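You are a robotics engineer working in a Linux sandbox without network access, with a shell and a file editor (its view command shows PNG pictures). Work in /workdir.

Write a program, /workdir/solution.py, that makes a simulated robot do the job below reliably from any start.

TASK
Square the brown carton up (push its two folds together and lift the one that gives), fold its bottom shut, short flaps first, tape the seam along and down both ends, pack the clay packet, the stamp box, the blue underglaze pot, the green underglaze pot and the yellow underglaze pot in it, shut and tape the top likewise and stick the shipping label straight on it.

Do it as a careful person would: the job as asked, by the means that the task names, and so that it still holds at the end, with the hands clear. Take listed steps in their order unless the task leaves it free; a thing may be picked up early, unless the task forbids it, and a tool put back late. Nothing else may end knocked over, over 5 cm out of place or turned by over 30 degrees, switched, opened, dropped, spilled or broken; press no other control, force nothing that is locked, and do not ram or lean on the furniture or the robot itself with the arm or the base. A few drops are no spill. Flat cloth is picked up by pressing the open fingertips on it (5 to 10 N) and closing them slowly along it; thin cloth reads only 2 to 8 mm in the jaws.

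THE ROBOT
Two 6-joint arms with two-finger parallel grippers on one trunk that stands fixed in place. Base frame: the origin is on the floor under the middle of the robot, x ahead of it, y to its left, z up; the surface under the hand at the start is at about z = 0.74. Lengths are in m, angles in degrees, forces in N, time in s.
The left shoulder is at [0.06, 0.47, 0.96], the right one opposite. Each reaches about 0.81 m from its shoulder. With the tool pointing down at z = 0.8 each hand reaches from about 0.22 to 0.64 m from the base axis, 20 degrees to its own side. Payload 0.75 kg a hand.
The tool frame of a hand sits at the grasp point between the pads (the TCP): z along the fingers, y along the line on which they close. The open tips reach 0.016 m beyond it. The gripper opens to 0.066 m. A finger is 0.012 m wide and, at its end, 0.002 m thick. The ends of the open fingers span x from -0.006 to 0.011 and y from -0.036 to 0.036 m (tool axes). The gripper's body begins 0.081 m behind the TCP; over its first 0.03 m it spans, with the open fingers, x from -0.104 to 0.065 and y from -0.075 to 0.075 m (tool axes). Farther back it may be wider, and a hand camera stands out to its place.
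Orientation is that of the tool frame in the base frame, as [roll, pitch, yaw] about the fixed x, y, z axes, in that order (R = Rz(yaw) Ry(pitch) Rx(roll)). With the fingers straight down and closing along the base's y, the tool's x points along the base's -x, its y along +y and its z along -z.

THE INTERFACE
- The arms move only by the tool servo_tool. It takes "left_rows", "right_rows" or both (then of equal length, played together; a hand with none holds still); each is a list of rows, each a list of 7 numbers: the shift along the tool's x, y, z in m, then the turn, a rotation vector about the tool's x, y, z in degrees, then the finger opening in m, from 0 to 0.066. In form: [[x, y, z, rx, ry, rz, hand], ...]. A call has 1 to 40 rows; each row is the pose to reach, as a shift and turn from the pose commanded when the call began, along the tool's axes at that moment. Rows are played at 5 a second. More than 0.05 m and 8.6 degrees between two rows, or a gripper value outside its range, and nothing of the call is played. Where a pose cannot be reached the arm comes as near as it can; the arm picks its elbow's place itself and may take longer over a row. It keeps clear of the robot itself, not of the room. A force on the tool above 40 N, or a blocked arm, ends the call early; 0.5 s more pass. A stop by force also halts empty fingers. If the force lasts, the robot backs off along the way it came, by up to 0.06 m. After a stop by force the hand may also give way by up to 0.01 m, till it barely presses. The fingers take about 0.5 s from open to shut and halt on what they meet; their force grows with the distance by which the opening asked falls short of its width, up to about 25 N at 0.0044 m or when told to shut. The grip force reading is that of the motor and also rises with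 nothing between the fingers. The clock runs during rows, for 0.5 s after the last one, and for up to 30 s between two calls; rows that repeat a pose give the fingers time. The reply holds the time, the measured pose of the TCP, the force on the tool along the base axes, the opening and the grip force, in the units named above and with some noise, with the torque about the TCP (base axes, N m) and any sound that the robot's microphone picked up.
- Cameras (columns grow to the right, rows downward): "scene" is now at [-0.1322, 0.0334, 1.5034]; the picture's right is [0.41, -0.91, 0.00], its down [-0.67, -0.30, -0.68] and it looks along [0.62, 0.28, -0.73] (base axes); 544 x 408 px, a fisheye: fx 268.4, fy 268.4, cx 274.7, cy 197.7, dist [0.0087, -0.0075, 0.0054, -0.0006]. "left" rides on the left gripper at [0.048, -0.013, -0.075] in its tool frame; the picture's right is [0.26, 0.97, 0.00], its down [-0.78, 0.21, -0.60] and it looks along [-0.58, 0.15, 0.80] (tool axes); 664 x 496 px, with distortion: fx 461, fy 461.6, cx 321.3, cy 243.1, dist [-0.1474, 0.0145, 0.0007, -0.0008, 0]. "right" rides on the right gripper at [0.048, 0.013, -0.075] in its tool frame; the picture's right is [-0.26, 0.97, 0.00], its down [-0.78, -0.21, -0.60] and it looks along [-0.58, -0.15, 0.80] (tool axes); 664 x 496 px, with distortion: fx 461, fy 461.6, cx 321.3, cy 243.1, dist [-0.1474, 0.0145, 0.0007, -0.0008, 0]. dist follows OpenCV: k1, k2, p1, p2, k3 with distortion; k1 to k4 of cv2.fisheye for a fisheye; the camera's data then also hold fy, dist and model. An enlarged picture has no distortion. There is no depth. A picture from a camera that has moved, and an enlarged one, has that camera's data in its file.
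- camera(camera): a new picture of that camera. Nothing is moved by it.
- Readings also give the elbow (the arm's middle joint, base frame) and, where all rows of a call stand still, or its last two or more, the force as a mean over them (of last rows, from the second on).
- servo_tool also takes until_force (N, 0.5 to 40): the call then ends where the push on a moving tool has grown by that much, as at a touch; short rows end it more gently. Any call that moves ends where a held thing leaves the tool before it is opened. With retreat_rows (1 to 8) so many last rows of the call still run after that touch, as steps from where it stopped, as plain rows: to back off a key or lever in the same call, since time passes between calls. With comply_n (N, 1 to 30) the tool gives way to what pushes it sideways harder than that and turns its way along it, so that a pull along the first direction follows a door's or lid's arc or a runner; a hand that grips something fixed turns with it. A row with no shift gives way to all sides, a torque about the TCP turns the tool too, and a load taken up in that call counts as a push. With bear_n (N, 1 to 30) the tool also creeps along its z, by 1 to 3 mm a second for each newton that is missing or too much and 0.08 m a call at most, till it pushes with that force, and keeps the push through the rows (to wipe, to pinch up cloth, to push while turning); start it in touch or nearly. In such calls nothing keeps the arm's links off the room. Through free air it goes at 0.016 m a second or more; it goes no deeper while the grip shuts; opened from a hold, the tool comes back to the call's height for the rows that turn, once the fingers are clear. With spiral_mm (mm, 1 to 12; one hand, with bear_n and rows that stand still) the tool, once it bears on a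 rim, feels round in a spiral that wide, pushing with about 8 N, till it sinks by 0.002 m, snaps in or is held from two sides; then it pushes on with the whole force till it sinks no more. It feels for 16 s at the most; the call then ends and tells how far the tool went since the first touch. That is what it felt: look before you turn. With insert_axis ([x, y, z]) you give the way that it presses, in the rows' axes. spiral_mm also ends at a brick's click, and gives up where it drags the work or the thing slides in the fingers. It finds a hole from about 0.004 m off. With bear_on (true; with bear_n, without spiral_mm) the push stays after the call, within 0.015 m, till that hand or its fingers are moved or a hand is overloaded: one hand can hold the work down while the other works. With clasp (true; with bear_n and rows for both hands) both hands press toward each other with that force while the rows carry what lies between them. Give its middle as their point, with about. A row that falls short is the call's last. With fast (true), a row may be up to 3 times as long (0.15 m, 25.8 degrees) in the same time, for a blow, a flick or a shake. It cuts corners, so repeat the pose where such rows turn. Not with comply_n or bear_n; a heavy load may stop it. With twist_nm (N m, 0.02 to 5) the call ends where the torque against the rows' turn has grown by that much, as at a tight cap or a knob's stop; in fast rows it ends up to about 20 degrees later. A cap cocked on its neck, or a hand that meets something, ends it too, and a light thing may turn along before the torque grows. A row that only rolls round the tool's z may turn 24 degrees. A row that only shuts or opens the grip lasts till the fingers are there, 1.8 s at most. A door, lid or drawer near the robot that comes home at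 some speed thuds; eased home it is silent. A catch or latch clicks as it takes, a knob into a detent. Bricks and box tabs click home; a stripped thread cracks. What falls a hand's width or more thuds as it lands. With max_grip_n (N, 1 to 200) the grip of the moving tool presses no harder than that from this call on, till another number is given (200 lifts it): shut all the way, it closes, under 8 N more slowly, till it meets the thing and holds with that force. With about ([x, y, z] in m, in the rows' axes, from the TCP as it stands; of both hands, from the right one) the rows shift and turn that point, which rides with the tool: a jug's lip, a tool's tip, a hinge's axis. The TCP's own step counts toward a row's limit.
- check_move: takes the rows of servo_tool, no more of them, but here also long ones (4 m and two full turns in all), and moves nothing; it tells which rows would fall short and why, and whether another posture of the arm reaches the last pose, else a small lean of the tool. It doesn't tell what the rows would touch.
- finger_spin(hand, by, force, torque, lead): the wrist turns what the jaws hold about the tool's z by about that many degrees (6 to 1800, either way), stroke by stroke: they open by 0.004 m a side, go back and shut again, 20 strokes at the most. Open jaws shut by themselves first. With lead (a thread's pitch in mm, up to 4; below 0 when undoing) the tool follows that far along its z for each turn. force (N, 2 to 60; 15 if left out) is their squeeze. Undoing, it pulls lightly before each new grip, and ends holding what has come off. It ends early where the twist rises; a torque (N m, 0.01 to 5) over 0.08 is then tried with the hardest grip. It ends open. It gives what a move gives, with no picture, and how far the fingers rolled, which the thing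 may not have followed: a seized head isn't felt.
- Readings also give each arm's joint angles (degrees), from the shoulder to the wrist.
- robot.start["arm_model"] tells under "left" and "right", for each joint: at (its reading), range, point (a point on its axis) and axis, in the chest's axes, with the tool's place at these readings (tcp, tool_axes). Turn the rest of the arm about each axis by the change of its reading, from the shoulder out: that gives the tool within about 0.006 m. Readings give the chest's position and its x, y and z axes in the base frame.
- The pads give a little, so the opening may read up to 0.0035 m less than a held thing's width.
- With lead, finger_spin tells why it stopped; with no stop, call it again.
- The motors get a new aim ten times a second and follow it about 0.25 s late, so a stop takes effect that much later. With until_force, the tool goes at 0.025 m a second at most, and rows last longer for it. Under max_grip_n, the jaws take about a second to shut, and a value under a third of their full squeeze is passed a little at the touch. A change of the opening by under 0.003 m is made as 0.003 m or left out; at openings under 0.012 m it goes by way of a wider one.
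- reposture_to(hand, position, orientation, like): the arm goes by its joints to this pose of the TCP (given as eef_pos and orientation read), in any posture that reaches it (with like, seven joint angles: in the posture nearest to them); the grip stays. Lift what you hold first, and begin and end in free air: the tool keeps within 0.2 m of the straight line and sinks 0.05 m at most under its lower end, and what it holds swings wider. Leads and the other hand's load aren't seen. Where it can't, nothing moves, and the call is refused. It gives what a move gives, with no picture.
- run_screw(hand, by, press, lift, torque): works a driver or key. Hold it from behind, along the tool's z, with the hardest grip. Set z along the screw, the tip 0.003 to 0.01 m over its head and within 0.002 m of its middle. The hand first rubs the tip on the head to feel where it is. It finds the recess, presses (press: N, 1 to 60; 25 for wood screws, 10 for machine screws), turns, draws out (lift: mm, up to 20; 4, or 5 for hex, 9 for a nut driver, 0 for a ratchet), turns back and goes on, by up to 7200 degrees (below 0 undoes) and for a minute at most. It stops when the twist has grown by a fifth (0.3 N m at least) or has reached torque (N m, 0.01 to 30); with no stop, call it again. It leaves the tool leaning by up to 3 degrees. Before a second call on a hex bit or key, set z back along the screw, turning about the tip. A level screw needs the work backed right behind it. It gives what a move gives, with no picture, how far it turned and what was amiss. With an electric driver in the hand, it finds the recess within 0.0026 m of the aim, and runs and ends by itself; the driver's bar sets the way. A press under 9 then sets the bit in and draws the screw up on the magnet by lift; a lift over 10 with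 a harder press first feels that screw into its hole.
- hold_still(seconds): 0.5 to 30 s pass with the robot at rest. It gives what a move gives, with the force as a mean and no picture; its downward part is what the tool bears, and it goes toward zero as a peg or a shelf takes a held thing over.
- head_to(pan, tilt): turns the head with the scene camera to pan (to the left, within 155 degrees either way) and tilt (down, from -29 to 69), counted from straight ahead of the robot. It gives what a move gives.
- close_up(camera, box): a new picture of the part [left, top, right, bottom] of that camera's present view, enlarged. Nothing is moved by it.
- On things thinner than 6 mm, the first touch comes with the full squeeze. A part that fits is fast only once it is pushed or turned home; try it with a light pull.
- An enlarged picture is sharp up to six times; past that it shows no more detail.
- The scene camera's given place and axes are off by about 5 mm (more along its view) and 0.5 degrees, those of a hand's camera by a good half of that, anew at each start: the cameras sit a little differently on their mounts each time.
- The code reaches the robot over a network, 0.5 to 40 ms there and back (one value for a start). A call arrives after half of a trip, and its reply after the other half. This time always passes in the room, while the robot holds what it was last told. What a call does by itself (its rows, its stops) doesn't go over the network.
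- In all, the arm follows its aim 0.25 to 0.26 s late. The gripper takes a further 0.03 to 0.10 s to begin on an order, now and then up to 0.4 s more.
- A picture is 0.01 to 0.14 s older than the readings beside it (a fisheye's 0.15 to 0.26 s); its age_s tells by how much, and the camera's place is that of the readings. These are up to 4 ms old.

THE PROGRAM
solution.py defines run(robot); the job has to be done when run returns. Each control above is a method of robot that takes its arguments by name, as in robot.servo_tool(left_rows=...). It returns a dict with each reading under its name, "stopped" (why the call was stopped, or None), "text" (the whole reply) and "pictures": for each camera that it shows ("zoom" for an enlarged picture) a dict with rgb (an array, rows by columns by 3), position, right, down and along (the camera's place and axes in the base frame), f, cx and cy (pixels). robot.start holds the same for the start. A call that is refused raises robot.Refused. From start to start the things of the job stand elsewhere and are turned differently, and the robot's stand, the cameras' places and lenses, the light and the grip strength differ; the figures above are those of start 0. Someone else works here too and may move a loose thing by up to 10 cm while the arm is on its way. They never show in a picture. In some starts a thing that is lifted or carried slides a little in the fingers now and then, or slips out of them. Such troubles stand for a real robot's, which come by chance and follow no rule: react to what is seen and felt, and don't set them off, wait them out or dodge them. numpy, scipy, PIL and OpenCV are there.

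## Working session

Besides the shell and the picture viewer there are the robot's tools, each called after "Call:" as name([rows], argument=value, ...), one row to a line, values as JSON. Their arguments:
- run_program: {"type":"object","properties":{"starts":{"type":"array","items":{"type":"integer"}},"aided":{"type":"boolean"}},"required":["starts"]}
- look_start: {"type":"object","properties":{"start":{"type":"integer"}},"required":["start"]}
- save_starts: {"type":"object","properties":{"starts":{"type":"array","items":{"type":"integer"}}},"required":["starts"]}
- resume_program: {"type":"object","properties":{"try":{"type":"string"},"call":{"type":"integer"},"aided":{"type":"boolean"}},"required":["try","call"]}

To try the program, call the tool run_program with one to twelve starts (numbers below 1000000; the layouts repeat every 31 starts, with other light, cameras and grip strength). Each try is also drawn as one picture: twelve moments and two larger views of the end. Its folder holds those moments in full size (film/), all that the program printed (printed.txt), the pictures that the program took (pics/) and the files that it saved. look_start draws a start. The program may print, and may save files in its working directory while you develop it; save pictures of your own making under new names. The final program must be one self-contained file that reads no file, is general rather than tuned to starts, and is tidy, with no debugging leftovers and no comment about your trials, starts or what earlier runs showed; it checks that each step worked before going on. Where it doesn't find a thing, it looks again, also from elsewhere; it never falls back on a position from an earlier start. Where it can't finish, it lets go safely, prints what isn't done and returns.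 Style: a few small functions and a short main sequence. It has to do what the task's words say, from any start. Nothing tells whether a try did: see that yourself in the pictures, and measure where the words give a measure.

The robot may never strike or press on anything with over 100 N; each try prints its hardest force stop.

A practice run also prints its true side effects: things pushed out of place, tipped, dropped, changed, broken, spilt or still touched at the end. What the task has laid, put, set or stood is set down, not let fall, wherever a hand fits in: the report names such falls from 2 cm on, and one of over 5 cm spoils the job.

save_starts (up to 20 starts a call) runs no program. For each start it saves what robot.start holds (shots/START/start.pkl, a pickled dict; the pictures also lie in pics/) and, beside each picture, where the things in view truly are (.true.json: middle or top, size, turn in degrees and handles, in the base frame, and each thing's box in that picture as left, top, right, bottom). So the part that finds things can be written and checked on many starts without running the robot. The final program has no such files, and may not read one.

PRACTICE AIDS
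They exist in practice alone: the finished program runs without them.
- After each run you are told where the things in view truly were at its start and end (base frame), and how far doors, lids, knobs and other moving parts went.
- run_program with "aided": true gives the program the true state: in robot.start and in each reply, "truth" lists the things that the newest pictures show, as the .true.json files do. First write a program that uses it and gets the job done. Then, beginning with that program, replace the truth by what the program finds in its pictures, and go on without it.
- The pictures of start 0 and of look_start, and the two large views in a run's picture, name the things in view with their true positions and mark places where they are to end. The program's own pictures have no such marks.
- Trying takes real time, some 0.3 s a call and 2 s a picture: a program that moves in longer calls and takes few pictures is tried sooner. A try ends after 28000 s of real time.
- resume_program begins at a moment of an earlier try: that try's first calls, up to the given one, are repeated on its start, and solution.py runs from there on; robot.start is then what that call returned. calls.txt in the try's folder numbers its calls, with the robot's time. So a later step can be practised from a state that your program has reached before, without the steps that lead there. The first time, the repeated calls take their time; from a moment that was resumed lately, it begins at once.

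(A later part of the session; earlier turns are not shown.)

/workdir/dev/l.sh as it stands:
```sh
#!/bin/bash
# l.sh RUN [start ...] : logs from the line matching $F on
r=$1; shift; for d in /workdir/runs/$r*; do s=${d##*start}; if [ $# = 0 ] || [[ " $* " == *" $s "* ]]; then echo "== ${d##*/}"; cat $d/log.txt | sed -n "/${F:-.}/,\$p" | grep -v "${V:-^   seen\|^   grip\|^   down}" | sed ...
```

Call:
run_program(starts=[7,16,5,2,20], aided=true)

```text
start 7: the program ran to its end; ended at 680 s after 339 calls; force stops 0; side effects: carton right top is still touched; picture: runs/099_start7/film.png
truly, at the start (base frame, m): brown carton middle [0.389, -0.075, 0.742], turned -76.0 degrees; clay packet middle [0.453, 0.282, 0.759], turned 64.0 degrees; brown carton inside top [0.341, -0.086, 0.818], turned -76.0 degrees; stamp box middle [0.468, 0.152, 0.756], turned 127.0 degrees; blue underglaze pot middle [0.366, 0.25, 0.763], turned 90.0 degrees; green underglaze pot middle [0.338, 0.158, 0.763], turned 139.0 degrees; yellow underglaze pot middle [0.325, 0.318, 0.763], turned -26.0 degrees; shipping label middle [0.59, 0.271, 0.815], turned -68.0 degrees; brown carton left bottom flap middle [0.294, -0.061, 0.748], turned to 0.0 degrees (shut 90.0, open 0.0); brown carton left wall middle [0.381, -0.04, 0.748], turned to 2.0 degrees (shut 90.0, open 0.0); brown carton front bottom flap middle [0.298, -0.097, 0.742], turned to 0.0 degrees (shut 90.0, open 0.0); brown carton left top flap middle [0.468, -0.019, 0.748], turned to 0.0 degrees (shut 90.0, open 0.0); brown carton back wall middle [0.424, -0.22, 0.751], turned to 178.0 degrees (shut 90.0, open 0.0); brown carton back bottom flap middle [0.333, -0.242, 0.751], turned to 0.0 degrees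 (shut 90.0, open 0.0); brown carton front top flap middle [0.48, -0.053, 0.742], turned to 0.0 degrees (shut 90.0, open 0.0); brown carton back top flap middle [0.515, -0.198, 0.751], turned to 0.0 degrees (shut 90.0, open 0.0)
truly, at the end (base frame, m): brown carton middle [0.444, 0.063, 0.798], turned -92.0 degrees; clay packet middle [0.384, 0.144, 0.766], turned 87.0 degrees; brown carton inside top [0.368, 0.065, 0.748], turned -92.0 degrees; stamp box middle [0.379, -0.007, 0.764], turned 90.0 degrees; green underglaze pot middle [0.392, 0.538, 0.763], turned 139.0 degrees; yellow underglaze pot middle [0.411, 0.054, 0.767], turned -26.0 degrees; shipping label middle [0.59, 0.271, 0.815], turned -68.0 degrees; brown carton right top flap middle [0.364, -0.079, 0.874], turned to -50.4 degrees (shut 90.0, open 0.0); brown carton right wall middle [0.363, -0.05, 0.798], turned to 87.4 degrees (shut 90.0, open 0.0); brown carton right bottom flap middle [0.363, -0.011, 0.746], turned to 89.7 degrees (shut 90.0, open 0.0); brown carton front top flap middle [0.481, 0.061, 0.863], turned to -76.3 degrees (shut 90.0, open 0.0); brown carton back wall middle [0.291, 0.062, 0.798], turned to 92.6 degrees (shut 90.0, open 0.0); brown carton back top flap middle [0.256, 0.063, 0.869], turned to -65.0 degrees (shut 90.0, open 0.0); brown carton front bottom flap middle [0.406, 0.064, 0.742], turned to 89.8 degrees (shut 90.0, open 0.0); brown carton left bottom flap middle [0.372, 0.136, 0.746], turned to 89.7 degrees (shut 90.0, open 0.0); brown carton left wall middle [0.372, 0.174, 0.798], turned to 87.4 degrees (shut 90.0, open 0.0)
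truly, parts that move: brown carton left bottom flap turns from 90 (shut) to 0 (open) degrees: 0 at the start, -1.3 to 156 on the way, 89.7 at the end; brown carton left wall turns from 90 (shut) to 0 (open) degrees: 2 at the start, 2 to 135 on the way, 87.4 at the end; brown carton front bottom flap turns from 90 (shut) to 0 (open) degrees: 0 at the start, -32.2 to 90.5 on the way, 89.8 at the end; brown carton left top flap turns from 90 (shut) to 0 (open) degrees: 0 at the start, -83.3 to 1.3 on the way, -47.4 at the end; brown carton back wall turns from 90 (shut) to 0 (open) degrees: 178 at the start, 45 to 178 on the way, 92.6 at the end; brown carton back bottom flap turns from 90 (shut) to 0 (open) degrees: 0 at the start, -29.3 to 90.5 on the way, 89.8 at the end; brown carton front top flap turns from 90 (shut) to 0 (open) degrees: 0 at the start, -131.4 to 1.1 on the way, -76.3 at the end; brown carton back top flap turns from 90 (shut) to 0 (open) degrees: 0 at the start, -112.4 to 1.5 on the way, -65 at the end

start 16: the program ran to its end; ended at 47 s after 29 calls; force stops 0; side effects: none; picture: runs/099_start16/film.png
truly, at the start (base frame, m): brown carton middle [0.425, -0.203, 0.742], turned -90.0 degrees; clay packet middle [0.43, 0.107, 0.759], turned -86.0 degrees; brown carton inside top [0.375, -0.203, 0.818], turned -90.0 degrees; stamp box middle [0.405, 0.03, 0.756], turned -80.0 degrees; blue underglaze pot middle [0.304, 0.032, 0.763], turned -177.0 degrees; green underglaze pot middle [0.509, 0.168, 0.763], turned -177.0 degrees; yellow underglaze pot middle [0.377, 0.204, 0.763], turned -97.0 degrees; shipping label middle [0.585, 0.042, 0.815], turned -90.0 degrees; brown carton left bottom flap middle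 [0.335, -0.168, 0.748], turned to 0.0 degrees (shut 90.0, open 0.0); brown carton left wall middle [0.425, -0.168, 0.748], turned to 2.0 degrees (shut 90.0, open 0.0); brown carton front bottom flap middle [0.331, -0.203, 0.742], turned to 0.0 degrees (shut 90.0, open 0.0); brown carton left top flap middle [0.515, -0.168, 0.748], turned to 0.0 degrees (shut 90.0, open 0.0); brown carton back bottom flap middle [0.331, -0.353, 0.751], turned to 0.0 degrees (shut 90.0, open 0.0); brown carton back wall middle [0.425, -0.353, 0.751], turned to 178.0 degrees (shut 90.0, open 0.0); brown carton front top flap middle [0.519, -0.203, 0.742], turned to 0.0 degrees (shut 90.0, open 0.0); label feeder middle [0.611, 0.042, 0.777], turned -90.0 degrees
truly, at the end (base frame, m): brown carton middle [0.425, -0.203, 0.742], turned -90.0 degrees; clay packet middle [0.43, 0.107, 0.759], turned -86.0 degrees; brown carton inside top [0.375, -0.203, 0.818], turned -90.0 degrees; stamp box middle [0.405, 0.03, 0.756], turned -80.0 degrees; blue underglaze pot middle [0.326, 0.54, 0.763], turned -165.0 degrees; green underglaze pot middle [0.509, 0.168, 0.763], turned -177.0 degrees; yellow underglaze pot middle [0.266, 0.543, 0.763], turned -97.0 degrees; shipping label middle [0.585, 0.042, 0.815], turned -90.0 degrees; middle mould piece middle [0.435, 0.513, 0.779], turned -98.0 degrees; middle mould piece middle [0.5, 0.428, 0.779], turned -85.0 degrees; pressure block middle [0.545, 0.515, 0.775], turned -86.0 degrees; funnel stand middle [0.425, 0.732, 0.751], turned -90.0 degrees; slip funnel middle [0.425, 0.779, 0.769], turned -90.0 degrees; slip funnel middle [0.425, 0.825, 0.769], turned -90.0 degrees; brown carton back bottom flap middle [0.331, -0.353, 0.751], turned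 to 0.0 degrees (shut 90.0, open 0.0); brown carton back wall middle [0.425, -0.353, 0.751], turned to 178.0 degrees (shut 90.0, open 0.0)
truly, parts that move: brown carton left bottom flap turns from 90 (shut) to 0 (open) degrees: 0 at the start, 0 to 0 on the way, 0 at the end; brown carton left wall turns from 90 (shut) to 0 (open) degrees: 2 at the start, 2 to 2 on the way, 2 at the end; brown carton front bottom flap turns from 90 (shut) to 0 (open) degrees: 0 at the start, 0 to 0 on the way, 0 at the end; brown carton left top flap turns from 90 (shut) to 0 (open) degrees: 0 at the start, 0 to 0 on the way, 0 at the end; brown carton back bottom flap turns from 90 (shut) to 0 (open) degrees: 0 at the start, 0 to 0 on the way, 0 at the end; brown carton back wall turns from 90 (shut) to 0 (open) degrees: 178 at the start, 178 to 178 on the way, 178 at the end; brown carton front top flap turns from 90 (shut) to 0 (open) degrees: 0 at the start, 0 to 0 on the way, 0 at the end; brown carton back top flap turns from 90 (shut) to 0 (open) degrees: 0 at the start, 0 to 0 on the way, 0 at the end

start 5: the program ran to its end; ended at 349 s after 157 calls; force stops 1, the hardest at 46 N; side effects: carton back bottom is still touched; tape gun is still touched; picture: runs/099_start5/film.png
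truly, at the start (base frame, m): clay packet middle [0.54, 0.319, 0.759], turned -61.0 degrees; brown carton inside top [0.339, -0.114, 0.818], turned -81.0 degrees; stamp box middle [0.465, 0.139, 0.756], turned -99.0 degrees; blue underglaze pot middle [0.369, 0.176, 0.763], turned -87.0 degrees; green underglaze pot middle [0.318, 0.311, 0.763], turned 55.0 degrees; yellow underglaze pot middle [0.404, 0.058, 0.763], turned -6.0 degrees; shipping label middle [0.574, 0.175, 0.815], turned -92.0 degrees; brown carton left bottom flap middle [0.294, -0.086, 0.748], turned to 0.0 degrees (shut 90.0, open 0.0); brown carton front bottom flap middle [0.295, -0.121, 0.742], turned to 0.0 degrees (shut 90.0, open 0.0); brown carton left wall middle [0.382, -0.071, 0.748], turned to 2.0 degrees (shut 90.0, open 0.0); brown carton back bottom flap middle [0.32, -0.269, 0.751], turned to 0.0 degrees (shut 90.0, open 0.0); brown carton back wall middle [0.412, -0.254, 0.751], turned to 178.0 degrees (shut 90.0, open 0.0); brown carton left top flap middle [0.471, -0.057, 0.748], turned to 0.0 degrees (shut 90.0, open 0.0); brown carton front top flap middle [0.481, -0.091, 0.742], turned to 0.0 degrees (shut 90.0, open 0.0); brown carton back top flap middle [0.505, -0.239, 0.751], turned to 0.0 degrees (shut 90.0, open 0.0); label feeder middle [0.6, 0.174, 0.777], turned -92.0 degrees
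truly, at the end (base frame, m): brown carton middle [0.361, -0.114, 0.871], turned -46.0 degrees; clay packet middle [0.411, 0.538, 0.759], turned -90.0 degrees; brown carton inside top [0.416, -0.06, 0.921], turned -46.0 degrees; stamp box middle [0.275, 0.451, 0.756], turned -89.0 degrees; blue underglaze pot middle [0.337, 0.537, 0.763], turned -85.0 degrees; green underglaze pot middle [0.277, 0.536, 0.763], turned 51.0 degrees; yellow underglaze pot middle [0.357, 0.451, 0.763], turned -7.0 degrees; shipping label middle [0.574, 0.175, 0.815], turned -92.0 degrees; brown carton left bottom flap middle [0.366, -0.011, 0.92], turned to 94.9 degrees (shut 90.0, open 0.0); red tape gun middle [0.461, -0.494, 0.769], turned -4.0 degrees; brown carton left wall middle [0.34, 0.018, 0.871], turned to 87.4 degrees (shut 90.0, open 0.0); brown carton back bottom flap middle [0.448, -0.038, 0.927], turned to 90.3 degrees (shut 90.0, open 0.0); brown carton front bottom flap middle [0.362, -0.113, 0.965], turned to 2.4 degrees (shut 90.0, open 0.0); brown carton right bottom flap middle [0.471, -0.115, 0.92], turned to 95.3 degrees (shut 90.0, open 0.0); brown carton left top flap middle [0.34, 0.018, 0.782], turned to -0.0 degrees (shut 90.0, open 0.0); brown carton back top flap middle [0.476, -0.011, 0.778], turned to -1.0 degrees (shut 90.0, open 0.0)
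truly, parts that move: brown carton left bottom flap turns from 90 (shut) to 0 (open) degrees: 0 at the start, -0.6 to 157.4 on the way, 94.9 at the end; brown carton front bottom flap turns from 90 (shut) to 0 (open) degrees: 0 at the start, -27.9 to 2.6 on the way, 2.4 at the end; brown carton left wall turns from 90 (shut) to 0 (open) degrees: 2 at the start, 2 to 135 on the way, 87.4 at the end; brown carton back bottom flap turns from 90 (shut) to 0 (open) degrees: 0 at the start, -37.8 to 90.5 on the way, 90.3 at the end; brown carton back wall turns from 90 (shut) to 0 (open) degrees: 178 at the start, 45 to 178 on the way, 92.6 at the end; brown carton left top flap turns from 90 (shut) to 0 (open) degrees: 0 at the start, 0 to 0 on the way, -0 at the end; brown carton front top flap turns from 90 (shut) to 0 (open) degrees: 0 at the start, -7.5 to 1.3 on the way, -7.4 at the end; brown carton back top flap turns from 90 (shut) to 0 (open) degrees: 0 at the start, -1 to 1 on the way, -1 at the end

start 2: the program ran to its end; ended at 378 s after 172 calls; force stops 0; side effects: none; picture: runs/099_start2/film.png
truly, at the start (base frame, m): brown carton middle [0.48, -0.156, 0.742], turned -82.0 degrees; clay packet middle [0.501, 0.221, 0.759], turned 177.0 degrees; brown carton inside top [0.431, -0.163, 0.818], turned -82.0 degrees; stamp box middle [0.509, 0.056, 0.756], turned -89.0 degrees; blue underglaze pot middle [0.349, 0.126, 0.763], turned -142.0 degrees; green underglaze pot middle [0.418, 0.014, 0.763], turned -58.0 degrees; yellow underglaze pot middle [0.426, 0.182, 0.763], turned 85.0 degrees; shipping label middle [0.616, 0.2, 0.815], turned -93.0 degrees; brown carton left bottom flap middle [0.387, -0.134, 0.748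], turned to 0.0 degrees (shut 90.0, open 0.0); brown carton front bottom flap middle [0.388, -0.169, 0.742], turned to 0.0 degrees (shut 90.0, open 0.0); brown carton back bottom flap middle [0.408, -0.317, 0.751], turned to 0.0 degrees (shut 90.0, open 0.0); brown carton left wall middle [0.476, -0.121, 0.748], turned to 2.0 degrees (shut 90.0, open 0.0); brown carton back wall middle [0.501, -0.304, 0.751], turned to 178.0 degrees (shut 90.0, open 0.0); brown carton left top flap middle [0.565, -0.109, 0.748], turned to 0.0 degrees (shut 90.0, open 0.0); brown carton front top flap middle [0.573, -0.143, 0.742], turned to 0.0 degrees (shut 90.0, open 0.0); brown carton back top flap middle [0.594, -0.292, 0.751], turned to 0.0 degrees (shut 90.0, open 0.0)
truly, at the end (base frame, m): brown carton middle [0.334, -0.146, 0.871], turned -41.0 degrees; clay packet middle [0.433, 0.537, 0.759], turned -92.0 degrees; brown carton inside top [0.384, -0.088, 0.921], turned -41.0 degrees; stamp box middle [0.351, 0.454, 0.756], turned -93.0 degrees; blue underglaze pot middle [0.277, 0.54, 0.763], turned -142.0 degrees; green underglaze pot middle [0.28, 0.453, 0.763], turned -56.0 degrees; yellow underglaze pot middle [0.336, 0.541, 0.763], turned 86.0 degrees; shipping label middle [0.616, 0.2, 0.815], turned -93.0 degrees; brown carton right bottom flap middle [0.472, -0.164, 0.961], turned to 0.8 degrees (shut 90.0, open 0.0); brown carton left bottom flap middle [0.303, -0.018, 0.961], turned to 0.2 degrees (shut 90.0, open 0.0); brown carton back bottom flap middle [0.447, -0.029, 0.964], turned to -13.9 degrees (shut 90.0, open 0.0); brown carton front bottom flap middle [0.329, -0.152, 0.964], turned to -12.4 degrees (shut 90.0, open 0.0); brown carton right wall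 middle [0.472, -0.164, 0.871], turned to 86.4 degrees (shut 90.0, open 0.0); brown carton left wall middle [0.303, -0.018, 0.871], turned to 86.4 degrees (shut 90.0, open 0.0); brown carton back wall middle [0.441, -0.036, 0.871], turned to 93.6 degrees (shut 90.0, open 0.0); brown carton right top flap middle [0.472, -0.164, 0.782], turned to 0.0 degrees (shut 90.0, open 0.0)
truly, parts that move: brown carton left bottom flap turns from 90 (shut) to 0 (open) degrees: 0 at the start, -0.9 to 0.3 on the way, 0.2 at the end; brown carton front bottom flap turns from 90 (shut) to 0 (open) degrees: 0 at the start, -31.3 to 0.3 on the way, -12.4 at the end; brown carton back bottom flap turns from 90 (shut) to 0 (open) degrees: 0 at the start, -34.5 to 26 on the way, -13.9 at the end; brown carton left wall turns from 90 (shut) to 0 (open) degrees: 2 at the start, 2 to 135 on the way, 86.4 at the end; brown carton back wall turns from 90 (shut) to 0 (open) degrees: 178 at the start, 45 to 178 on the way, 93.6 at the end; brown carton left top flap turns from 90 (shut) to 0 (open) degrees: 0 at the start, 0 to 0 on the way, 0 at the end; brown carton front top flap turns from 90 (shut) to 0 (open) degrees: 0 at the start, 0 to 0.9 on the way, 0.9 at the end; brown carton back top flap turns from 90 (shut) to 0 (open) degrees: 0 at the start, 0 to 3.3 on the way, 0.4 at the end

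start 20: the program ran to its end; ended at 347 s after 162 calls; force stops 0; side effects: carton front bottom is still touched; picture: runs/099_start20/film.png
truly, at the start (base frame, m): clay packet middle [0.383, 0.138, 0.759], turned -95.0 degrees; brown carton inside top [0.254, -0.195, 0.818], turned -85.0 degrees; stamp box middle [0.445, 0.024, 0.756], turned 112.0 degrees; blue underglaze pot middle [0.277, 0.11, 0.763], turned 5.0 degrees; green underglaze pot middle [0.341, 0.037, 0.763], turned -67.0 degrees; yellow underglaze pot middle [0.493, -0.101, 0.763], turned 43.0 degrees; shipping label middle [0.545, 0.101, 0.815], turned -92.0 degrees; brown carton left wall middle [0.3, -0.155, 0.748], turned to 2.0 degrees (shut 90.0, open 0.0); brown carton front top flap middle [0.397, -0.182, 0.742], turned to 0.0 degrees (shut 90.0, open 0.0); brown carton left top flap middle [0.39, -0.147, 0.748], turned to 0.0 degrees (shut 90.0, open 0.0); brown carton back wall middle [0.316, -0.34, 0.751], turned to 178.0 degrees (shut 90.0, open 0.0); brown carton back top flap middle [0.409, -0.331, 0.751], turned to 0.0 degrees (shut 90.0, open 0.0); brown carton left bottom flap middle [0.21, -0.163, 0.748], turned to 0.0 degrees (shut 90.0, open 0.0); brown carton back bottom flap middle [0.223, -0.348, 0.751], turned to 0.0 degrees (shut 90.0, open 0.0); label feeder middle [0.571, 0.1, 0.777], turned -92.0 degrees; leaflet middle [0.713, -0.191, 0.873], turned -91.0 degrees
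truly, at the end (base frame, m): brown carton middle [0.336, -0.138, 0.871], turned -42.0 degrees; clay packet middle [0.275, 0.451, 0.759], turned -87.0 degrees; brown carton inside top [0.388, -0.081, 0.921], turned -42.0 degrees; stamp box middle [0.377, 0.451, 0.756], turned 93.0 degrees; blue underglaze pot middle [0.279, 0.54, 0.763], turned 6.0 degrees; green underglaze pot middle [0.338, 0.538, 0.763], turned -66.0 degrees; yellow underglaze pot middle [0.28, 0.363, 0.763], turned 42.0 degrees; shipping label middle [0.545, 0.101, 0.815], turned -92.0 degrees; brown carton front bottom flap middle [0.362, -0.11, 0.927], turned to 90.5 degrees (shut 90.0, open 0.0); brown carton left bottom flap middle [0.334, -0.035, 0.92], turned to 95.1 degrees (shut 90.0, open 0.0); brown carton right bottom flap middle [0.446, -0.132, 0.919], turned to 96.5 degrees (shut 90.0, open 0.0); brown carton back bottom flap middle [0.432, -0.042, 0.961], turned to 28.1 degrees (shut 90.0, open 0.0); brown carton left wall middle [0.307, -0.008, 0.871], turned to 87.4 degrees (shut 90.0, open 0.0); brown carton back wall middle [0.444, -0.029, 0.871], turned to 92.6 degrees (shut 90.0, open 0.0); brown carton right wall middle [0.473, -0.158, 0.871], turned to 87.4 degrees (shut 90.0, open 0.0); brown carton front top flap middle [0.336, -0.138, 0.778], turned to 0.6 degrees (shut 90.0, open 0.0)
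truly, parts that move: brown carton left wall turns from 90 (shut) to 0 (open) degrees: 2 at the start, 2 to 135 on the way, 87.4 at the end; brown carton front top flap turns from 90 (shut) to 0 (open) degrees: 0 at the start, 0 to 1.3 on the way, 0.6 at the end; brown carton left top flap turns from 90 (shut) to 0 (open) degrees: 0 at the start, 0 to 0 on the way, -0 at the end; brown carton back wall turns from 90 (shut) to 0 (open) degrees: 178 at the start, 45 to 178 on the way, 92.6 at the end; brown carton back top flap turns from 90 (shut) to 0 (open) degrees: 0 at the start, 0 to 1.3 on the way, 1.3 at the end; brown carton left bottom flap turns from 90 (shut) to 0 (open) degrees: 0 at the start, -0.6 to 157.7 on the way, 95.1 at the end; brown carton back bottom flap turns from 90 (shut) to 0 (open) degrees: 0 at the start, -35.8 to 51.9 on the way, 28.1 at the end; brown carton front bottom flap turns from 90 (shut) to 0 (open) degrees: 0 at the start, -28.1 to 90.5 on the way, 90.5 at the end
```

```bash
cd /workdir; V='^   seen\|^   grip\|^   down\|score\|^   T\|^   in ' W=170 dev/l.sh 099 7
```

```text
== 099_start7
## clear 7
## open 67
70 flat 45,-74,0 -76
77 flat 1,-6,0 -89
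88 tube 353,15,740 -87,37 err -6,-2 0,4
   ! 91 open_carton>overfold stopped in row 11 (right hand): the held thing left the tool
91 L p352,140,757 e0,0,0 r0,0,0 f-1,2,4 w0 | R p367,-211,839 e0,0,0 r0,0,0 f1,-4,1 w21 |
101 tube 355,2,740 -87,92 err -1,0 0,0
## stand 101
## bring 108
110 box 384,12,927 92 skew -2 err 1,1 0,0 5,0,1,-1 
117 box 390,-91,927 136 skew 2 err 1,1 0,0 4,-2,2,0 
## spread 117
 l:114,3,-56 L53,96,36 e-4,-3,2 R46,-96,38 e2,1,4 bb=-29 fb=-32 ft=1 lb=-1 lw=92
   L p418,26,975 e-4,-3,2 r0,0,-1 f1,-3,3 w3 | R p284,-138,978 e2,1,4 r1,-1,0 f5,5,3 w2 |
125 box 389,-89,927 135 skew 1 err 2,1 -1,-1 -12,-1,-12,-1 fb=-13
## shut 125
133 box 386,-91,927 136 skew -3 err 0,1 0,0 -14,98,-10,94 fb=-13 rb=96
 l:113,10,-56 r:-110,9,-56 L0,91,30 e5,3,6 R10,-29,10 e-3,3,6 bb=5 fb=90 ft=-1 lb=94 lw=87 rb=96
 l:113,10,-56 r:-110,9,-56 L0,40,8 e11,7,3 R10,-29,10 e-2,3,5 bb=90 fb=90 ft=-1 lb=94 lw=87 rb=96
142 box 392,-84,927 133 skew -2 err 0,-1 0,1 51,88,88,84 bb=52 fb=90 lb=94 rb=96
## tape 146
   gun 398,-441,769 1 0,0,0 -11
   gun grip R p447,-448,764 e-3,2,-3 r0,1,0 f-2,-1,4 w26 |
160 box 390,-84,927 133 skew -3 err 1,2 0,0 91,94,92,93 bb=89 fb=90 lb=98 rb=96
162 seen -95,1,43 held -15,-1,-6 -1,2,-1
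-110,50 110 pv 4 1 true -109,18,50 be 111 read -110,7,49 w 217 l:111,-8,-60
164 seen -106,17,50 held -17,2,-1 -1,3,-1
-110,50 110 pv 3 2 true -111,1,47 be 111 read -109,3,46 w 217 l:111,-8,-60
-155,40 115 pv 4 2 true -156,1,40 be 116 read -155,0,38 w 217 l:111,-8,-60
-155,-42 132 pv 5 2 true -153,6,-38 be 133 read -153,1,-44 w 217 l:111,-8,-60
   ! 168 tape>roll_tape>go heard: rip
-128,-40 132,11 pv 4 -6 true -125,2,-57 be 128 read -108,0,-40 w 235 l:111,-8,-60
   ! 169 tape>roll_tape>go heard: rip
-128,-5 128,11 pv 4 -7 true -125,2,-24 be 124 read -105,1,-5 w 238 l:111,-8,-60
   ! 170 tape>roll_tape>go heard: rip
-128,8 122,4 pv 4 -4 true -125,2,-4 be 120 read -110,0,8 w 230 l:111,-8,-60
-120,30 116,1 pv 5 1 true -117,4,24 be 117 read -114,0,28 w 217 l:111,-8,-60
-88,26 108 pv 5 0 true -94,2,19 be 107 read -88,-1,23 w 217 l:111,-9,-60
   ! 173 tape>roll_tape>go heard: rip
-88,12 105,1,11 pv 5 5 true -79,-2,12 be 109 read -87,-4,8 w 222 l:111,-9,-60
   ray 1
174 seen -82,-2,12 held -15,2,-2 -1,4,-3
   ! 175 tape>roll_tape>go heard: rip
-60,12 96,1,11 pv 5 6 true -56,-1,10 be 99 read -59,0,11 w 225 l:111,-9,-60
   ! 176 tape>roll_tape>go heard: rip, rip
-10,12 82,1,11 pv 4 0 true -30,-3,9 be 79 read -12,0,11 w 217 l:111,-9,-60
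   ray -1
178 seen -30,-2,12 held -15,0,-4 1,5,1
   ! 179 tape>roll_tape>go heard: rip, rip
40,12 64,1,11 pv 3 -2 true 32,-5,9 be 64 read 42,-2,8 w 220 l:111,-9,-60
   ! 180 tape>roll_tape>go heard: rip
75,12 46,1,11 pv 3 -5 true 65,-6,8 be 44 read 82,-3,0 w 225 l:111,-9,-60
   ! 181 tape>roll_tape>go heard: rip
97,12 36,0,9 pv 3 -5 true 88,-8,8 be 35 read 102,-4,-1 w 225 l:111,-9,-60
112,12 32,0,6 pv 2 -4 true 104,-8,7 be 31 read 116,-3,0 w 225 l:111,-9,-60
116,12 30,0,1 pv 2 0 true 113,-9,8 be 31 read 116,-2,10 w 217 l:111,-9,-60
140,8 28 pv 3 0 true 138,-7,1 be 29 read 143,-2,4 w 217 l:111,-9,-60
140,-18 24 pv 2 1 true 135,-9,-24 be 26 read 139,-1,-19 w 217 l:111,-9,-60
   ! 188 tape>roll_tape>go heard: rip
127,-18 23,-8 pv 1 6 true 123,-10,-34 be 28 read 116,0,-16 w 227 l:108,-11,-60
   ! 189 tape>roll_tape>go heard: rip
127,-40 23,-8 pv 2 6 true 123,-8,-55 be 28 read 115,2,-35 w 227 l:107,-12,-60
   ! 190 tape>roll_tape>go heard: snap
127,-40 45,-7 pv 2 7 true 126,-10,-59 be 50 read 108,-3,-45 w 232 l:107,-12,-60
127,-40 60,-5 pv 2 7 true 132,-10,-50 be 65 read 113,-3,-44 w 232 l:107,-12,-60
170,-40 60 pv 6 3 true 175,0,-44 be 63 read 171,-5,-40 w 220 l:107,-12,-60
170,70 75 pv 6 3 true 177,1,60 be 78 read 170,-4,62 w 220 l:107,-12,-60
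## flip 206
207 box 393,-88,927 134 skew -3 err 1,2 0,0 94,95,90,92 fb=90 rb=96
   clasp L p364,40,867 e-7,-4,4 r-1,0,-1 f-9,23,6 w42 | R p421,-226,861 e8,-5,-2 r0,0,-2 f8,-18,-5 w41 |
   ! 211 turn_over stopped in row 17 (left hand): the held thing left the tool
211 L p342,84,989 e0,0,0 r0,0,0 f0,0,0 w40 | R p412,-177,991 e0,0,0 r0,0,0 f0,-1,0 w40 |
   turned L p377,101,850 e20,9,4 r0,0,3 f-2,21,2 w38 | R p398,-173,848 e-5,-1,2 r0,0,1 f-5,-22,3 w41 |
   set L p378,101,820 e22,9,5 r0,0,4 f-1,21,3 w38 | R p399,-173,817 e-4,-1,1 r0,0,1 f-5,-22,3 w41 |
## flare 215
218 box 378,-40,851 71 skew 2 err 1,0 1,0 -1,-2,2,-2 
229 box 359,64,851 89 skew 3 err 6,3 0,0 2,-50,-1,-48 lt=-48 rt=-48
   ! jump 232 right 9 75,47,49,-16,68,168 77,46,52,157,-67,-8
 l:108,7,-54 r:-116,-4,-52 L54,98,38 e-5,-1,5 R46,-92,33 e8,1,0 bb=90 bt=-21 fb=90 ft=-26 lb=91 lt=-47 lw=87
   L p463,123,902 e-5,-1,5 r1,-6,-1 f-7,4,3 w3 | R p259,109,898 e8,1,0 r-1,9,0 f2,10,0 w3 |
   ! jump 235 right 4 78,46,52,167,-70,-9 77,47,50,-8,72,169
 l:101,13,-54 L48,145,-13 e-7,-8,1 R41,-137,-7 e12,-3,7 bb=90 bt=-112 fb=90 ft=-131 lt=-47 lw=87 rb=93
   L p502,116,852 e-7,-8,1 r1,-4,-1 f1,-2,7 w48 | R p224,105,860 e12,-3,7 r-1,8,0 f0,2,7 w48 |
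## pack 239
242 box 367,61,851 90 skew 2 err 6,2 1,0 -74,-50,-65,-48 lt=-47 rt=-48
246 box 370,66,851 91 skew 1 err 7,3 2,-1 -73,-51,-66,-50 bb=90 bt=-65 fb=90 ft=-76 rb=93 rt=-52
261 box 369,65,851 90 skew 2 err 6,2 1,0 -73,-52,-65,-49 bb=90 bt=-65 ft=-76 lt=-47 rb=90 rt=-50
276 box 368,67,851 90 skew 2 err 6,3 1,0 -73,-52,-65,-49 bt=-65 ft=-76 lt=-48 rb=90 rt=-51
291 box 374,64,851 88 skew 3 err 6,2 0,0 -73,-51,-65,-49 bt=-65 ft=-76 lt=-47 rb=90 rt=-50
306 box 373,64,851 89 skew 3 err 5,2 1,0 -68,-52,-65,-50 bb=90 bt=-65 ft=-76 lt=-47 rb=90 rt=-50
FAILURE the green pot cannot be picked up [('main', 1646), ('pack_all', 1505), ('pack', 1492), ('pick', 1425)]
```

```bash
cd /workdir && V='^   grip\|^   down' W=170 dev/l.sh 099 16; F='## spread' V='^   T' W=170 dev/l.sh 099 5 2 20
```

```text
== 099_start16
## clear 8
   seen yellow pot (-90, 0, 0) ('2,3,0', 0, (0.8))
   ! 18 clear_the_table>shift>set_down stopped in row 3 (left hand): the force on the tool changed by as much as was asked
18 L p277,540,778 e0,0,0 r0,0,0 f0,0,6 w39 |
   seen blue pot (-90, 0, 0) ('2,2,0', 0, (0.75))
   ! 29 clear_the_table>shift>fly stopped in row 4 (left hand): the held thing left the tool
29 L p335,540,815 e0,0,0 r0,0,0 f2,0,1 w17 |
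FAILURE an arm met something on its way [('main', 1646), ('clear_the_table', 1485), ('shift', 1471), ('fly', 261)]
== 099_start2
## spread 138
 l:114,2,-50 L50,90,34 e-8,-3,0 R48,-101,34 e4,-4,0 bb=-34 fb=-31 ft=1 lw=88 rb=1
   L p416,23,972 e-8,-3,0 r0,1,-1 f-5,-1,0 w3 | R p281,-138,974 e4,-4,0 r0,0,-1 f5,5,0 w3 |
   score 0.111 -14,1,-11,0
146 box 391,-86,927 134 skew -3 err 1,2 -1,-1 -14,1,-11,0 fb=-12
   score 0.119 -15,1,-12,0
153 box 394,-90,927 137 skew -5 err 1,2 -1,-2 -15,1,-12,0 fb=-12
   score 0.118 -15,1,-13,-1
160 box 390,-88,927 137 skew -5 err 1,2 -1,-2 -15,1,-13,-1 fb=-12
   score 0.124 -15,1,-12,-1
167 box 391,-90,927 138 skew -5 err 1,2 -1,-1 -15,1,-12,-1 fb=-12
FAILURE the carton cannot be moved into place [('main', 1646), ('<lambda>', 1641), ('bring_to', 1018)]
== 099_start20
## spread 131
 l:114,0,-51 L55,91,36 e-8,-6,2 R46,-97,34 e1,0,0 bb=-36 bt=1 fb=-28 ft=1 lb=-1 lw=92
   L p416,26,974 e-8,-6,2 r0,0,-1 f-2,-2,2 w3 | R p288,-137,973 e1,0,0 r0,0,0 f6,7,1 w3 |
   score 0.13 -15,0,-10,-1
139 box 393,-85,927 136 skew 0 err 3,1 -1,-1 -15,0,-10,-1 fb=-10
## shut 139
   score 0.147 -18,98,-7,95
147 box 390,-87,927 138 skew 0 err 1,1 0,0 -18,98,-7,95 fb=-10 rb=97
 l:115,3,-56 r:-109,4,-56 L3,83,32 e-1,-2,7 R6,-28,7 e0,1,3 fb=90 lb=95 lw=87 rb=96
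 l:114,2,-56 r:-109,2,-56 L-6,63,18 e31,19,13 R6,-29,6 e-1,0,2 bb=51 fb=90 ft=1 lb=95 lw=87 rb=96
   score 0.041 57,97,90,85
   score 0.036 51,99,89,79
   score 0.041 58,99,90,85
   score 0.04 57,100,89,84
   score 0.03 58,94,90,85
   score 0.025 69,103,91,85
FAILURE the carton is not to be seen [('main', 1646), ('shut', 1170), ('see_box', 1632), ('see_box', 767), ('find', 316)]
== 099_start5
## spread 117
 l:112,-1,-52 L53,87,37 e-11,-8,3 R47,-99,34 e0,-1,0 bb=-38 fb=-28 ft=1 lb=-1 lw=94 rb=-1
   L p420,26,976 e-11,-8,3 r0,0,-2 f-3,-3,3 w3 | R p284,-127,974 e0,-1,0 r0,0,0 f5,6,1 w3 |
   score 0.12 -16,-3,-10,-1
125 box 391,-86,927 132 skew 2 err 2,0 -1,-1 -16,-3,-10,-1 fb=-11
   score 0.114 -17,-2,-9,0
132 box 392,-92,927 137 skew -2 err 0,0 -1,-1 -17,-2,-9,0 fb=-11
## shut 132
   score 0.104 -20,98,-9,96
140 box 390,-94,927 137 skew -2 err -1,1 0,-1 -20,98,-9,96 fb=-11 rb=96
 l:114,47,-55 r:-109,43,-55 L-3,120,27 e26,21,3 R8,-33,1 e-4,-1,-3 bb=7 fb=3 ft=-7 lb=95 lw=87 rb=95
 l:114,47,-56 r:-109,43,-56 L1,43,8 e13,10,4 R8,-33,1 e-4,-2,-3 bb=90 fb=2 ft=-6 lb=95 lw=87 rb=95
   score 0.051 53,89,83,84
149 box 419,-58,927 133 skew -3 err -1,0 -1,0 53,89,83,84 bb=52 fb=2 ft=-7 lb=95 rb=95
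## tape 153
   gun 354,-501,769 -4 0,0,0 14
   ! 157 tape>take_gun>fly stopped in row 4 (right hand): the force on the tool passed its limit at 46 N 
157 R p418,-494,802 e0,0,0 r0,0,0 f-1,0,2 w50 |
FAILURE an arm met something on its way [('main', 1646), ('tape', 1316), ('take_gun', 1216), ('fly', 261)]
```

```bash
cd /workdir && W=150 N=22 dev/l.sh 085; F='^306' V=xxx W=170 dev/l.sh 099 7; python3 dev/m.py 099_start7 4 400 395-460 | tail -1
```

```text
== 085_start7
   score 0.118 -14,98,-13,94
141 box 392,-91,927 136 skew -2 err -1,0 1,-1 -14,98,-13,94 fb=-15 rb=96
 l:111,-3,-56 r:-112,4,-56 L5,120,41 e2,2,-2 R-3,-118,40 e-2,1,-2 bb=-11 bt=1 fb=-15 lb=94 lw=88 rb=96
 l:111,-4,-55 r:-112,4,-55 L7,95,51 e0,1,-2 R-4,-95,52 e-1,1,-1 bb=-10 bt=1 fb=-14 lb=94 lw=88 rb=96
 l:110,-8,-56 r:-113,3,-56 L5,91,30 e3,2,6 R-4,-94,52 e-1,2,-1 bb=-7 bt=1 fb=-13 lb=94 lw=87 rb=96
 l:106,-9,-55 r:-117,17,-55 L7,83,28 e-2,-1,3 R-6,-71,54 e-1,1,-2 bb=2 bt=1 fb=9 lb=94 lw=87 rb=96
 l:106,-8,-56 r:-117,18,-56 L7,84,28 e-1,-1,3 R-6,-51,44 e-4,-1,-4 bb=2 bt=1 fb=33 lb=94 lw=87 rb=96
 l:106,-6,-56 r:-117,19,-56 L7,86,28 e0,0,3 R-5,-33,28 e-3,1,-2 bb=2 bt=2 fb=62 lb=94 lw=88 rb=96
 l:106,-5,-56 r:-117,20,-56 L5,90,27 e4,3,3 R-5,-27,10 e-2,3,6 fb=90 ft=-2 lb=94 lw=88 rb=96
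 l:105,-4,-56 r:-117,21,-56 L7,98,48 e2,3,-3 R-5,-27,10 e-2,4,6 bb=-4 fb=90 ft=-2 lb=94 lw=88 rb=96
 l:105,-4,-56 r:-117,21,-56 L9,76,50 e2,5,-4 R-5,-27,10 e-2,3,6 bb=13 fb=90 ft=-2 lb=94 lw=88 rb=96
 l:105,-4,-56 r:-117,21,-56 L8,62,45 e11,12,2 R-5,-27,10 e-2,3,5 bb=29 fb=90 ft=-2 lb=94 lw=88 rb=96
 l:106,-5,-56 r:-117,21,-56 L4,63,34 e25,18,7 R-5,-27,10 e-2,3,5 bb=38 fb=90 ft=-2 lb=94 lw=88 rb=96
 l:106,-5,-56 r:-117,21,-56 L2,59,10 e27,18,6 R-5,-27,10 e-2,3,5 bb=87 fb=90 ft=-2 lb=94 lw=88 rb=96
   score 0.087 52,90,90,84
170 box 403,-91,927 140 skew -1 err 1,-2 0,2 52,90,90,84 bb=52 fb=90 ft=-2 lb=94 rb=96
held l:114,-4,-56 L77,5,9 e5,3,5 R6,-156,104 e-1,2,0 bb=88 bt=1 fb=90 lb=96 lw=88 rb=96
## tape 175
   gun 398,-441,769 1 0,0,0 -11
   gun grip R p431,-446,766 e-1,1,-1 r0,0,0 f-2,1,3 w25 |
   score 0.114 92,94,91,92
189 box 400,-91,927 139 skew -3 err 1,1 -1,0 92,94,91,92 bb=88 fb=90 lb=96 rb=96
== 099_start7
306 box 373,64,851 89 skew 3 err 5,2 1,0 -68,-52,-65,-50 bb=90 bt=-65 ft=-76 lt=-47 rb=90 rt=-50
   seen green pot (-90, 0, 0) None
   seen green pot (-90, 0, 0) None
   seen green pot (-90, 0, 0) None
   seen green pot (-90, 0, 0) None
FAILURE the green pot cannot be picked up [('main', 1646), ('pack_all', 1505), ('pack', 1492), ('pick', 1425)]Traceback (most recent call last):
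  File "/workdir/dev/m.py", line 22, in <module>
    H=max(i.shape[0] for i in ims)
ValueError: max() iterable argument is empty
```

View /workdir/tmp/m.png

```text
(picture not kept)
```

```bash
cd /workdir && ls runs/099_start7/pics/*png | tail -32 | xargs -n1 basename | tr '\n' ' '; cat dev/m.py; cat tmp/ds.py
```

```text
240_right.png 243_zoom.png 244_zoom.png 256_zoom.png 268_zoom.png 273_scene.png 274_zoom.png 277_scene.png 278_zoom.png 282_zoom.png 286_zoom.png 287_zoom.png 290_left.png 302_zoom.png 303_zoom.png 306_left.png 318_zoom.png 319_zoom.png 322_left.png 334_zoom.png 335_zoom.png 338_left.png 350_zoom.png 351_zoom.png 354_left.png 359_zoom.png 362_left.png 367_zoom.png 371_left.png 376_zoom.png 379_left.png 384_zoom.png #!/usr/bin/env python3
# montage: m.py RUN [cols] [size] [filter...]  -> tmp/m.png
import sys,glob,cv2,numpy as np,os
run=sys.argv[1]
cv2.imwrite('/workdir/tmp/m.png',np.zeros((8,8,3),np.uint8))
d=sorted(glob.glob(f'/workdir/runs/{run}*'),key=os.path.getmtime)[-1] if run!='-' else sorted(glob.glob('/workdir/runs/*'),key=os.path.getmtime)[-1]
cols=int(sys.argv[2]) if len(sys.argv)>2 else 3
S=int(sys.argv[3]) if len(sys.argv)>3 else 500
fs=[f for f in sorted(glob.glob(d+'/pics/*.png')) if not os.path.basename(f).startswith('000')]
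fl=sys.argv[4:]
def ok(f):
    b=os.path.basename(f); n=int(b.split('_')[0])
    if not fl: return 'scene' not in b
    nums=[x for x in fl if x[0].isdigit()]; cams=[x for x in fl if not x[0].isdigit()]
    a=not nums or any((int(x.split('-')[0])<=n<=int(x.split('-')[-1])) for x in nums)
    return a and (any(c in b for c in cams) if cams else True)
ims=[]
for f in fs:
    if not ok(f): continue
    i=cv2.imread(f); k=S/max(i.shape[:2]); i=cv2.resize(i,None,fx=k,fy=k,interpolation=cv2.INTER_AREA if k<1 else cv2.INTER_CUBIC)
    cv2.putText(i,os.path.basename(f)[:-4],(4,16),0,0.55,(0,255,255),2); ims.append(i)
H=max(i.shape[0] for i in ims)
ims=[np.pad(i,((0,H-i.shape[0]),(0,S-i.shape[1]),(0,0))) for i in ims]
while len(ims)%cols: ims.append(ims[0]*0)
cv2.imwrite('/workdir/tmp/m.png',np.vstack([np.hstack(ims[r:r+cols]) for r in range(0,len(ims),cols)]))
print(d,len(ims))
import sys,glob,pickle; sys.path.insert(0,'/workdir/dev')
import cv2,numpy as np
def load(pat):
    for d in sorted(glob.glob(f'/workdir/runs/{pat}*/truth.pkl')):
        f=open(d,'rb')
        while True:
            try: r=pickle.load(f)
            except EOFError: break
            r['pic']['rgb']=cv2.imdecode(r['pic']['rgb'],1); r['run']=d.split('/')[-2]; r['T']={x['name']:x for x in r['truth'] or []}
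            yield r
def montage(ims,cols,S=400,f='/workdir/tmp/m.png'):
    ims=[cv2.resize(i,None,fx=S/i.shape[1],fy=S/i.shape[1],interpolation=cv2.INTER_AREA) for i in ims]; H=max(i.shape[0] for i in ims)
    ims=[np.pad(i,((0,H-i.shape[0]),(0,S-i.shape[1]),(0,0))) for i in ims]
    while len(ims)%cols: ims.append(ims[0]*0)
    cv2.imwrite(f,np.vstack([np.hstack(ims[r:r+cols]) for r in range(0,len(ims),cols)])[...,::-1])
import json
def starts(cam='scene'):
    for s in range(31):
        st=pickle.load(open(f'/workdir/shots/{s}/start.pkl','rb')); T={}
        for f in glob.glob(f'/workdir/shots/{s}/pics/*.true.json'):
            t=json.load(open(f)); t=t['things'] if isinstance(t,dict) else t
            for x in t: T[x['name']]=x
        p=st['pictures'][cam]
        for k in('position','right','down','along'): p[k]=np.array(p[k])
        yield dict(run=str(s),pic=p,T=T,cam=cam,n=0,start=st)
cv2.imwrite('/workdir/tmp/m.png',np.zeros((8,8,3),np.uint8))
```

```bash
cd /workdir && python3 dev/m.py 099_start7 4 400 274 278 282 286 338 350 351 354 | tail -1
```

```text
/workdir/runs/099_start7 8
```

View /workdir/tmp/m.png

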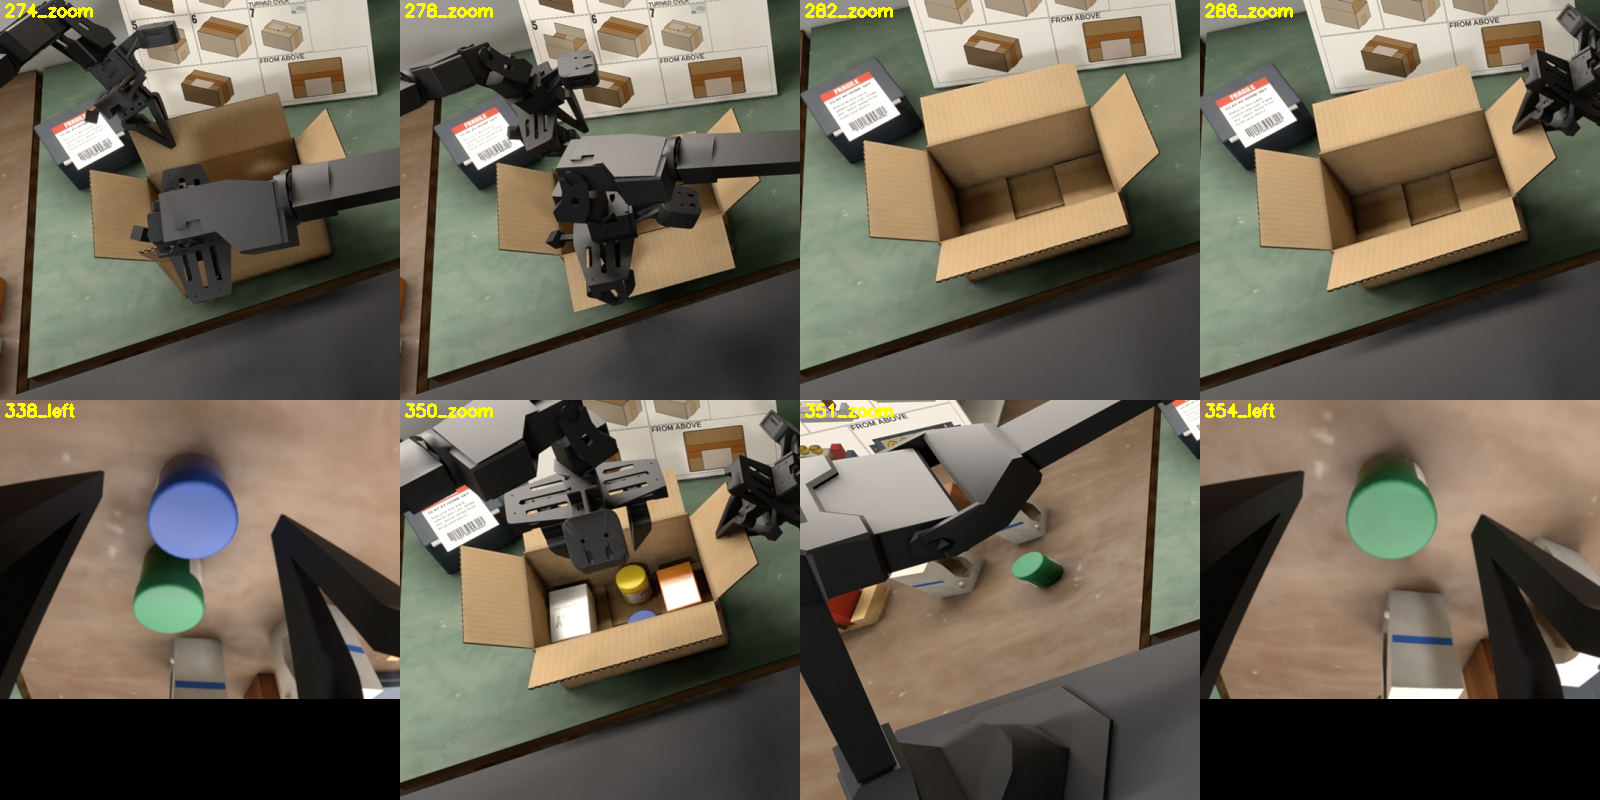

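```bash
cd /workdir && cat tmp/tc.py; cat tmp/tg.py; nproc; free -g | head -2
```

```text
import sys,time; sys.path.insert(0,'/workdir/tmp')
from ds import *
import all as S
from all import *
from multiprocessing import Pool
def draw(pic,faces):
    im=np.ascontiguousarray(np.clip(pic['rgb'],0,255).astype(np.uint8))
    c=project(pic,np.array([(1,0,0),(1,1,0),(1,1,1),(1,0,1)])@faces[0]).reshape(-1,4,2)
    cv2.polylines(im,list(np.int32(c*16)),True,(0,255,255),1,cv2.LINE_AA,4); return im
def one(r):
    pic=corrected(r['pic'],*r['correction']); rng=np.random.default_rng(r['n']); t0=time.time()
    if r['tag'][0]=='tube':
        class B: truth=lambda s:r['T']
        t=S._tube(B())
        if not t: return
        tr=vec(*t.p[:2],t.yaw,t.angle); sp=vec(.004,.008,2,8); g=tr+rng.uniform(-1,1,4)*sp*1.0; g[3]=np.clip(g[3],5,130)
        x,sc=fit_carton(pic,lying,g,sp); F=lying(x[None]); fl=''
    else:
        gb=Box(*r['tag'][1]); t=S._box(r['T'],gb)
        if not t: return
        tr=vec(*t.top[:2],azimuth(t.t),skew(t),0,0,0,0); sp=vec(.015,.015,6,6,10,10,10,10); g=tr+rng.uniform(-1,1,8)*sp*vec(2.5,2.5,2.5,2.5,0,0,0,0)
        x,sc=fit_carton(pic,partial(standing,t.top[2]),g,sp); F=standing(t.top[2],x[None]); fl=' '.join(''.join(w[0] for w in k.split()[2:4])+'='+str(round(t['now'])) for k,t in r['T'].items() if 'now' in t and 'wall' not in k and abs(t['now'])>2)
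    e=x-tr
    return f"{r['run']} {r['n']} {r['tag'][0]} true {tr[3]:.0f} err {e[0]*1000:.0f},{e[1]*1000:.0f} {e[2]:.1f} {e[3]:.1f} sc {sc:.3f} {ii(x[4:])} {fl} {time.time()-t0:.1f}s",draw(pic,F)
if __name__=='__main__':
    R=[r for p in sys.argv[1:] for r in load(p) if r['tag'] and r['T']]
    out=[o for o in Pool(2).map(one,R) if o]
    print('\n'.join(o[0] for o in out)); montage([o[1] for o in out][:24],6,300)
import sys,pickle,glob; sys.path.insert(0,'/workdir/dev'); sys.path.insert(0,'/workdir/tmp')
exec(''.join(open(f).read() for f in sorted(glob.glob('/workdir/dev/p?_*.py'))))
log=lambda *a:0
def recs(run):
    f=open(run+'/truth.pkl','rb')
    while True:
        try: yield pickle.load(f)
        except EOFError: return
ims=[]
for run in [r for a in sys.argv[1:] for r in sorted(glob.glob(f'/workdir/runs/{a}*'))]:
  for r in recs(run):
    T={x['name']:x for x in r['truth'] or []}; g=T.get('red tape gun')
    if r['cam']!='zoom' or not g or g['centre'][2]<.85 or r['arms'][1][2]>.03: continue
    pic=dict(r['pic'],rgb=cv2.imdecode(r['pic']['rgb'],1)); pic=corrected(pic,*r['correction'])
    p,R=r['arms'][1][:2]; axes=R@GUN_GRIP.R.T; o=p-axes@GUN_GRIP.p
    u=project(pic,o+axes@ROLLER)[0]
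    if pic['f']<1200 or not(0<u[0]<pic['rgb'].shape[1]): continue
    o2,A,sc=fit_held(pic,HELD_GUN,'red',o,axes,GUN_GRIP.p,vec(.007,.005,.005,3,7,3))
    h=np.array(g['handles'][0]); d=unit(np.array(g['centre'])-h); gz=unit(np.cross(d,axes[:,1])); gx=cos(11)*d-sin(11)*np.cross(gz,d); gy=np.cross(gz,gx); tr=h+gx*ROLLER[0]+gy*ROLLER[1]
    Bx=np.column_stack([heading(138),heading(48),Z])
    print(run[-12:],r['n'],round(sc,2),'roller err',((o2+A@ROLLER-tr)@Bx*1000).round(),'handle err',((o2-h)@Bx*1000).round(),'moved',((o2+A@ROLLER-o-axes@ROLLER)@Bx*1000).round(),'rot',rotvec(axes.T@A).round())
    im=np.ascontiguousarray(pic['rgb'][...,::-1].astype(np.uint8))
    for q in project(pic,o2+HELD_GUN.points@A.T): cv2.circle(im,(int(q[0]),int(q[1])),1,(255,255,0),-1)
    ims.append(cv2.resize(im,(480,480)))
ims=ims[:12]
while len(ims)%3: ims.append(ims[0]*0)
cv2.imwrite('/workdir/tmp/m.png',np.vstack([np.hstack(ims[i:i+3]) for i in range(0,len(ims),3)]))
2
               total        used        free      shared  buff/cache   available
Mem:               3           0           3           0           0           3
```

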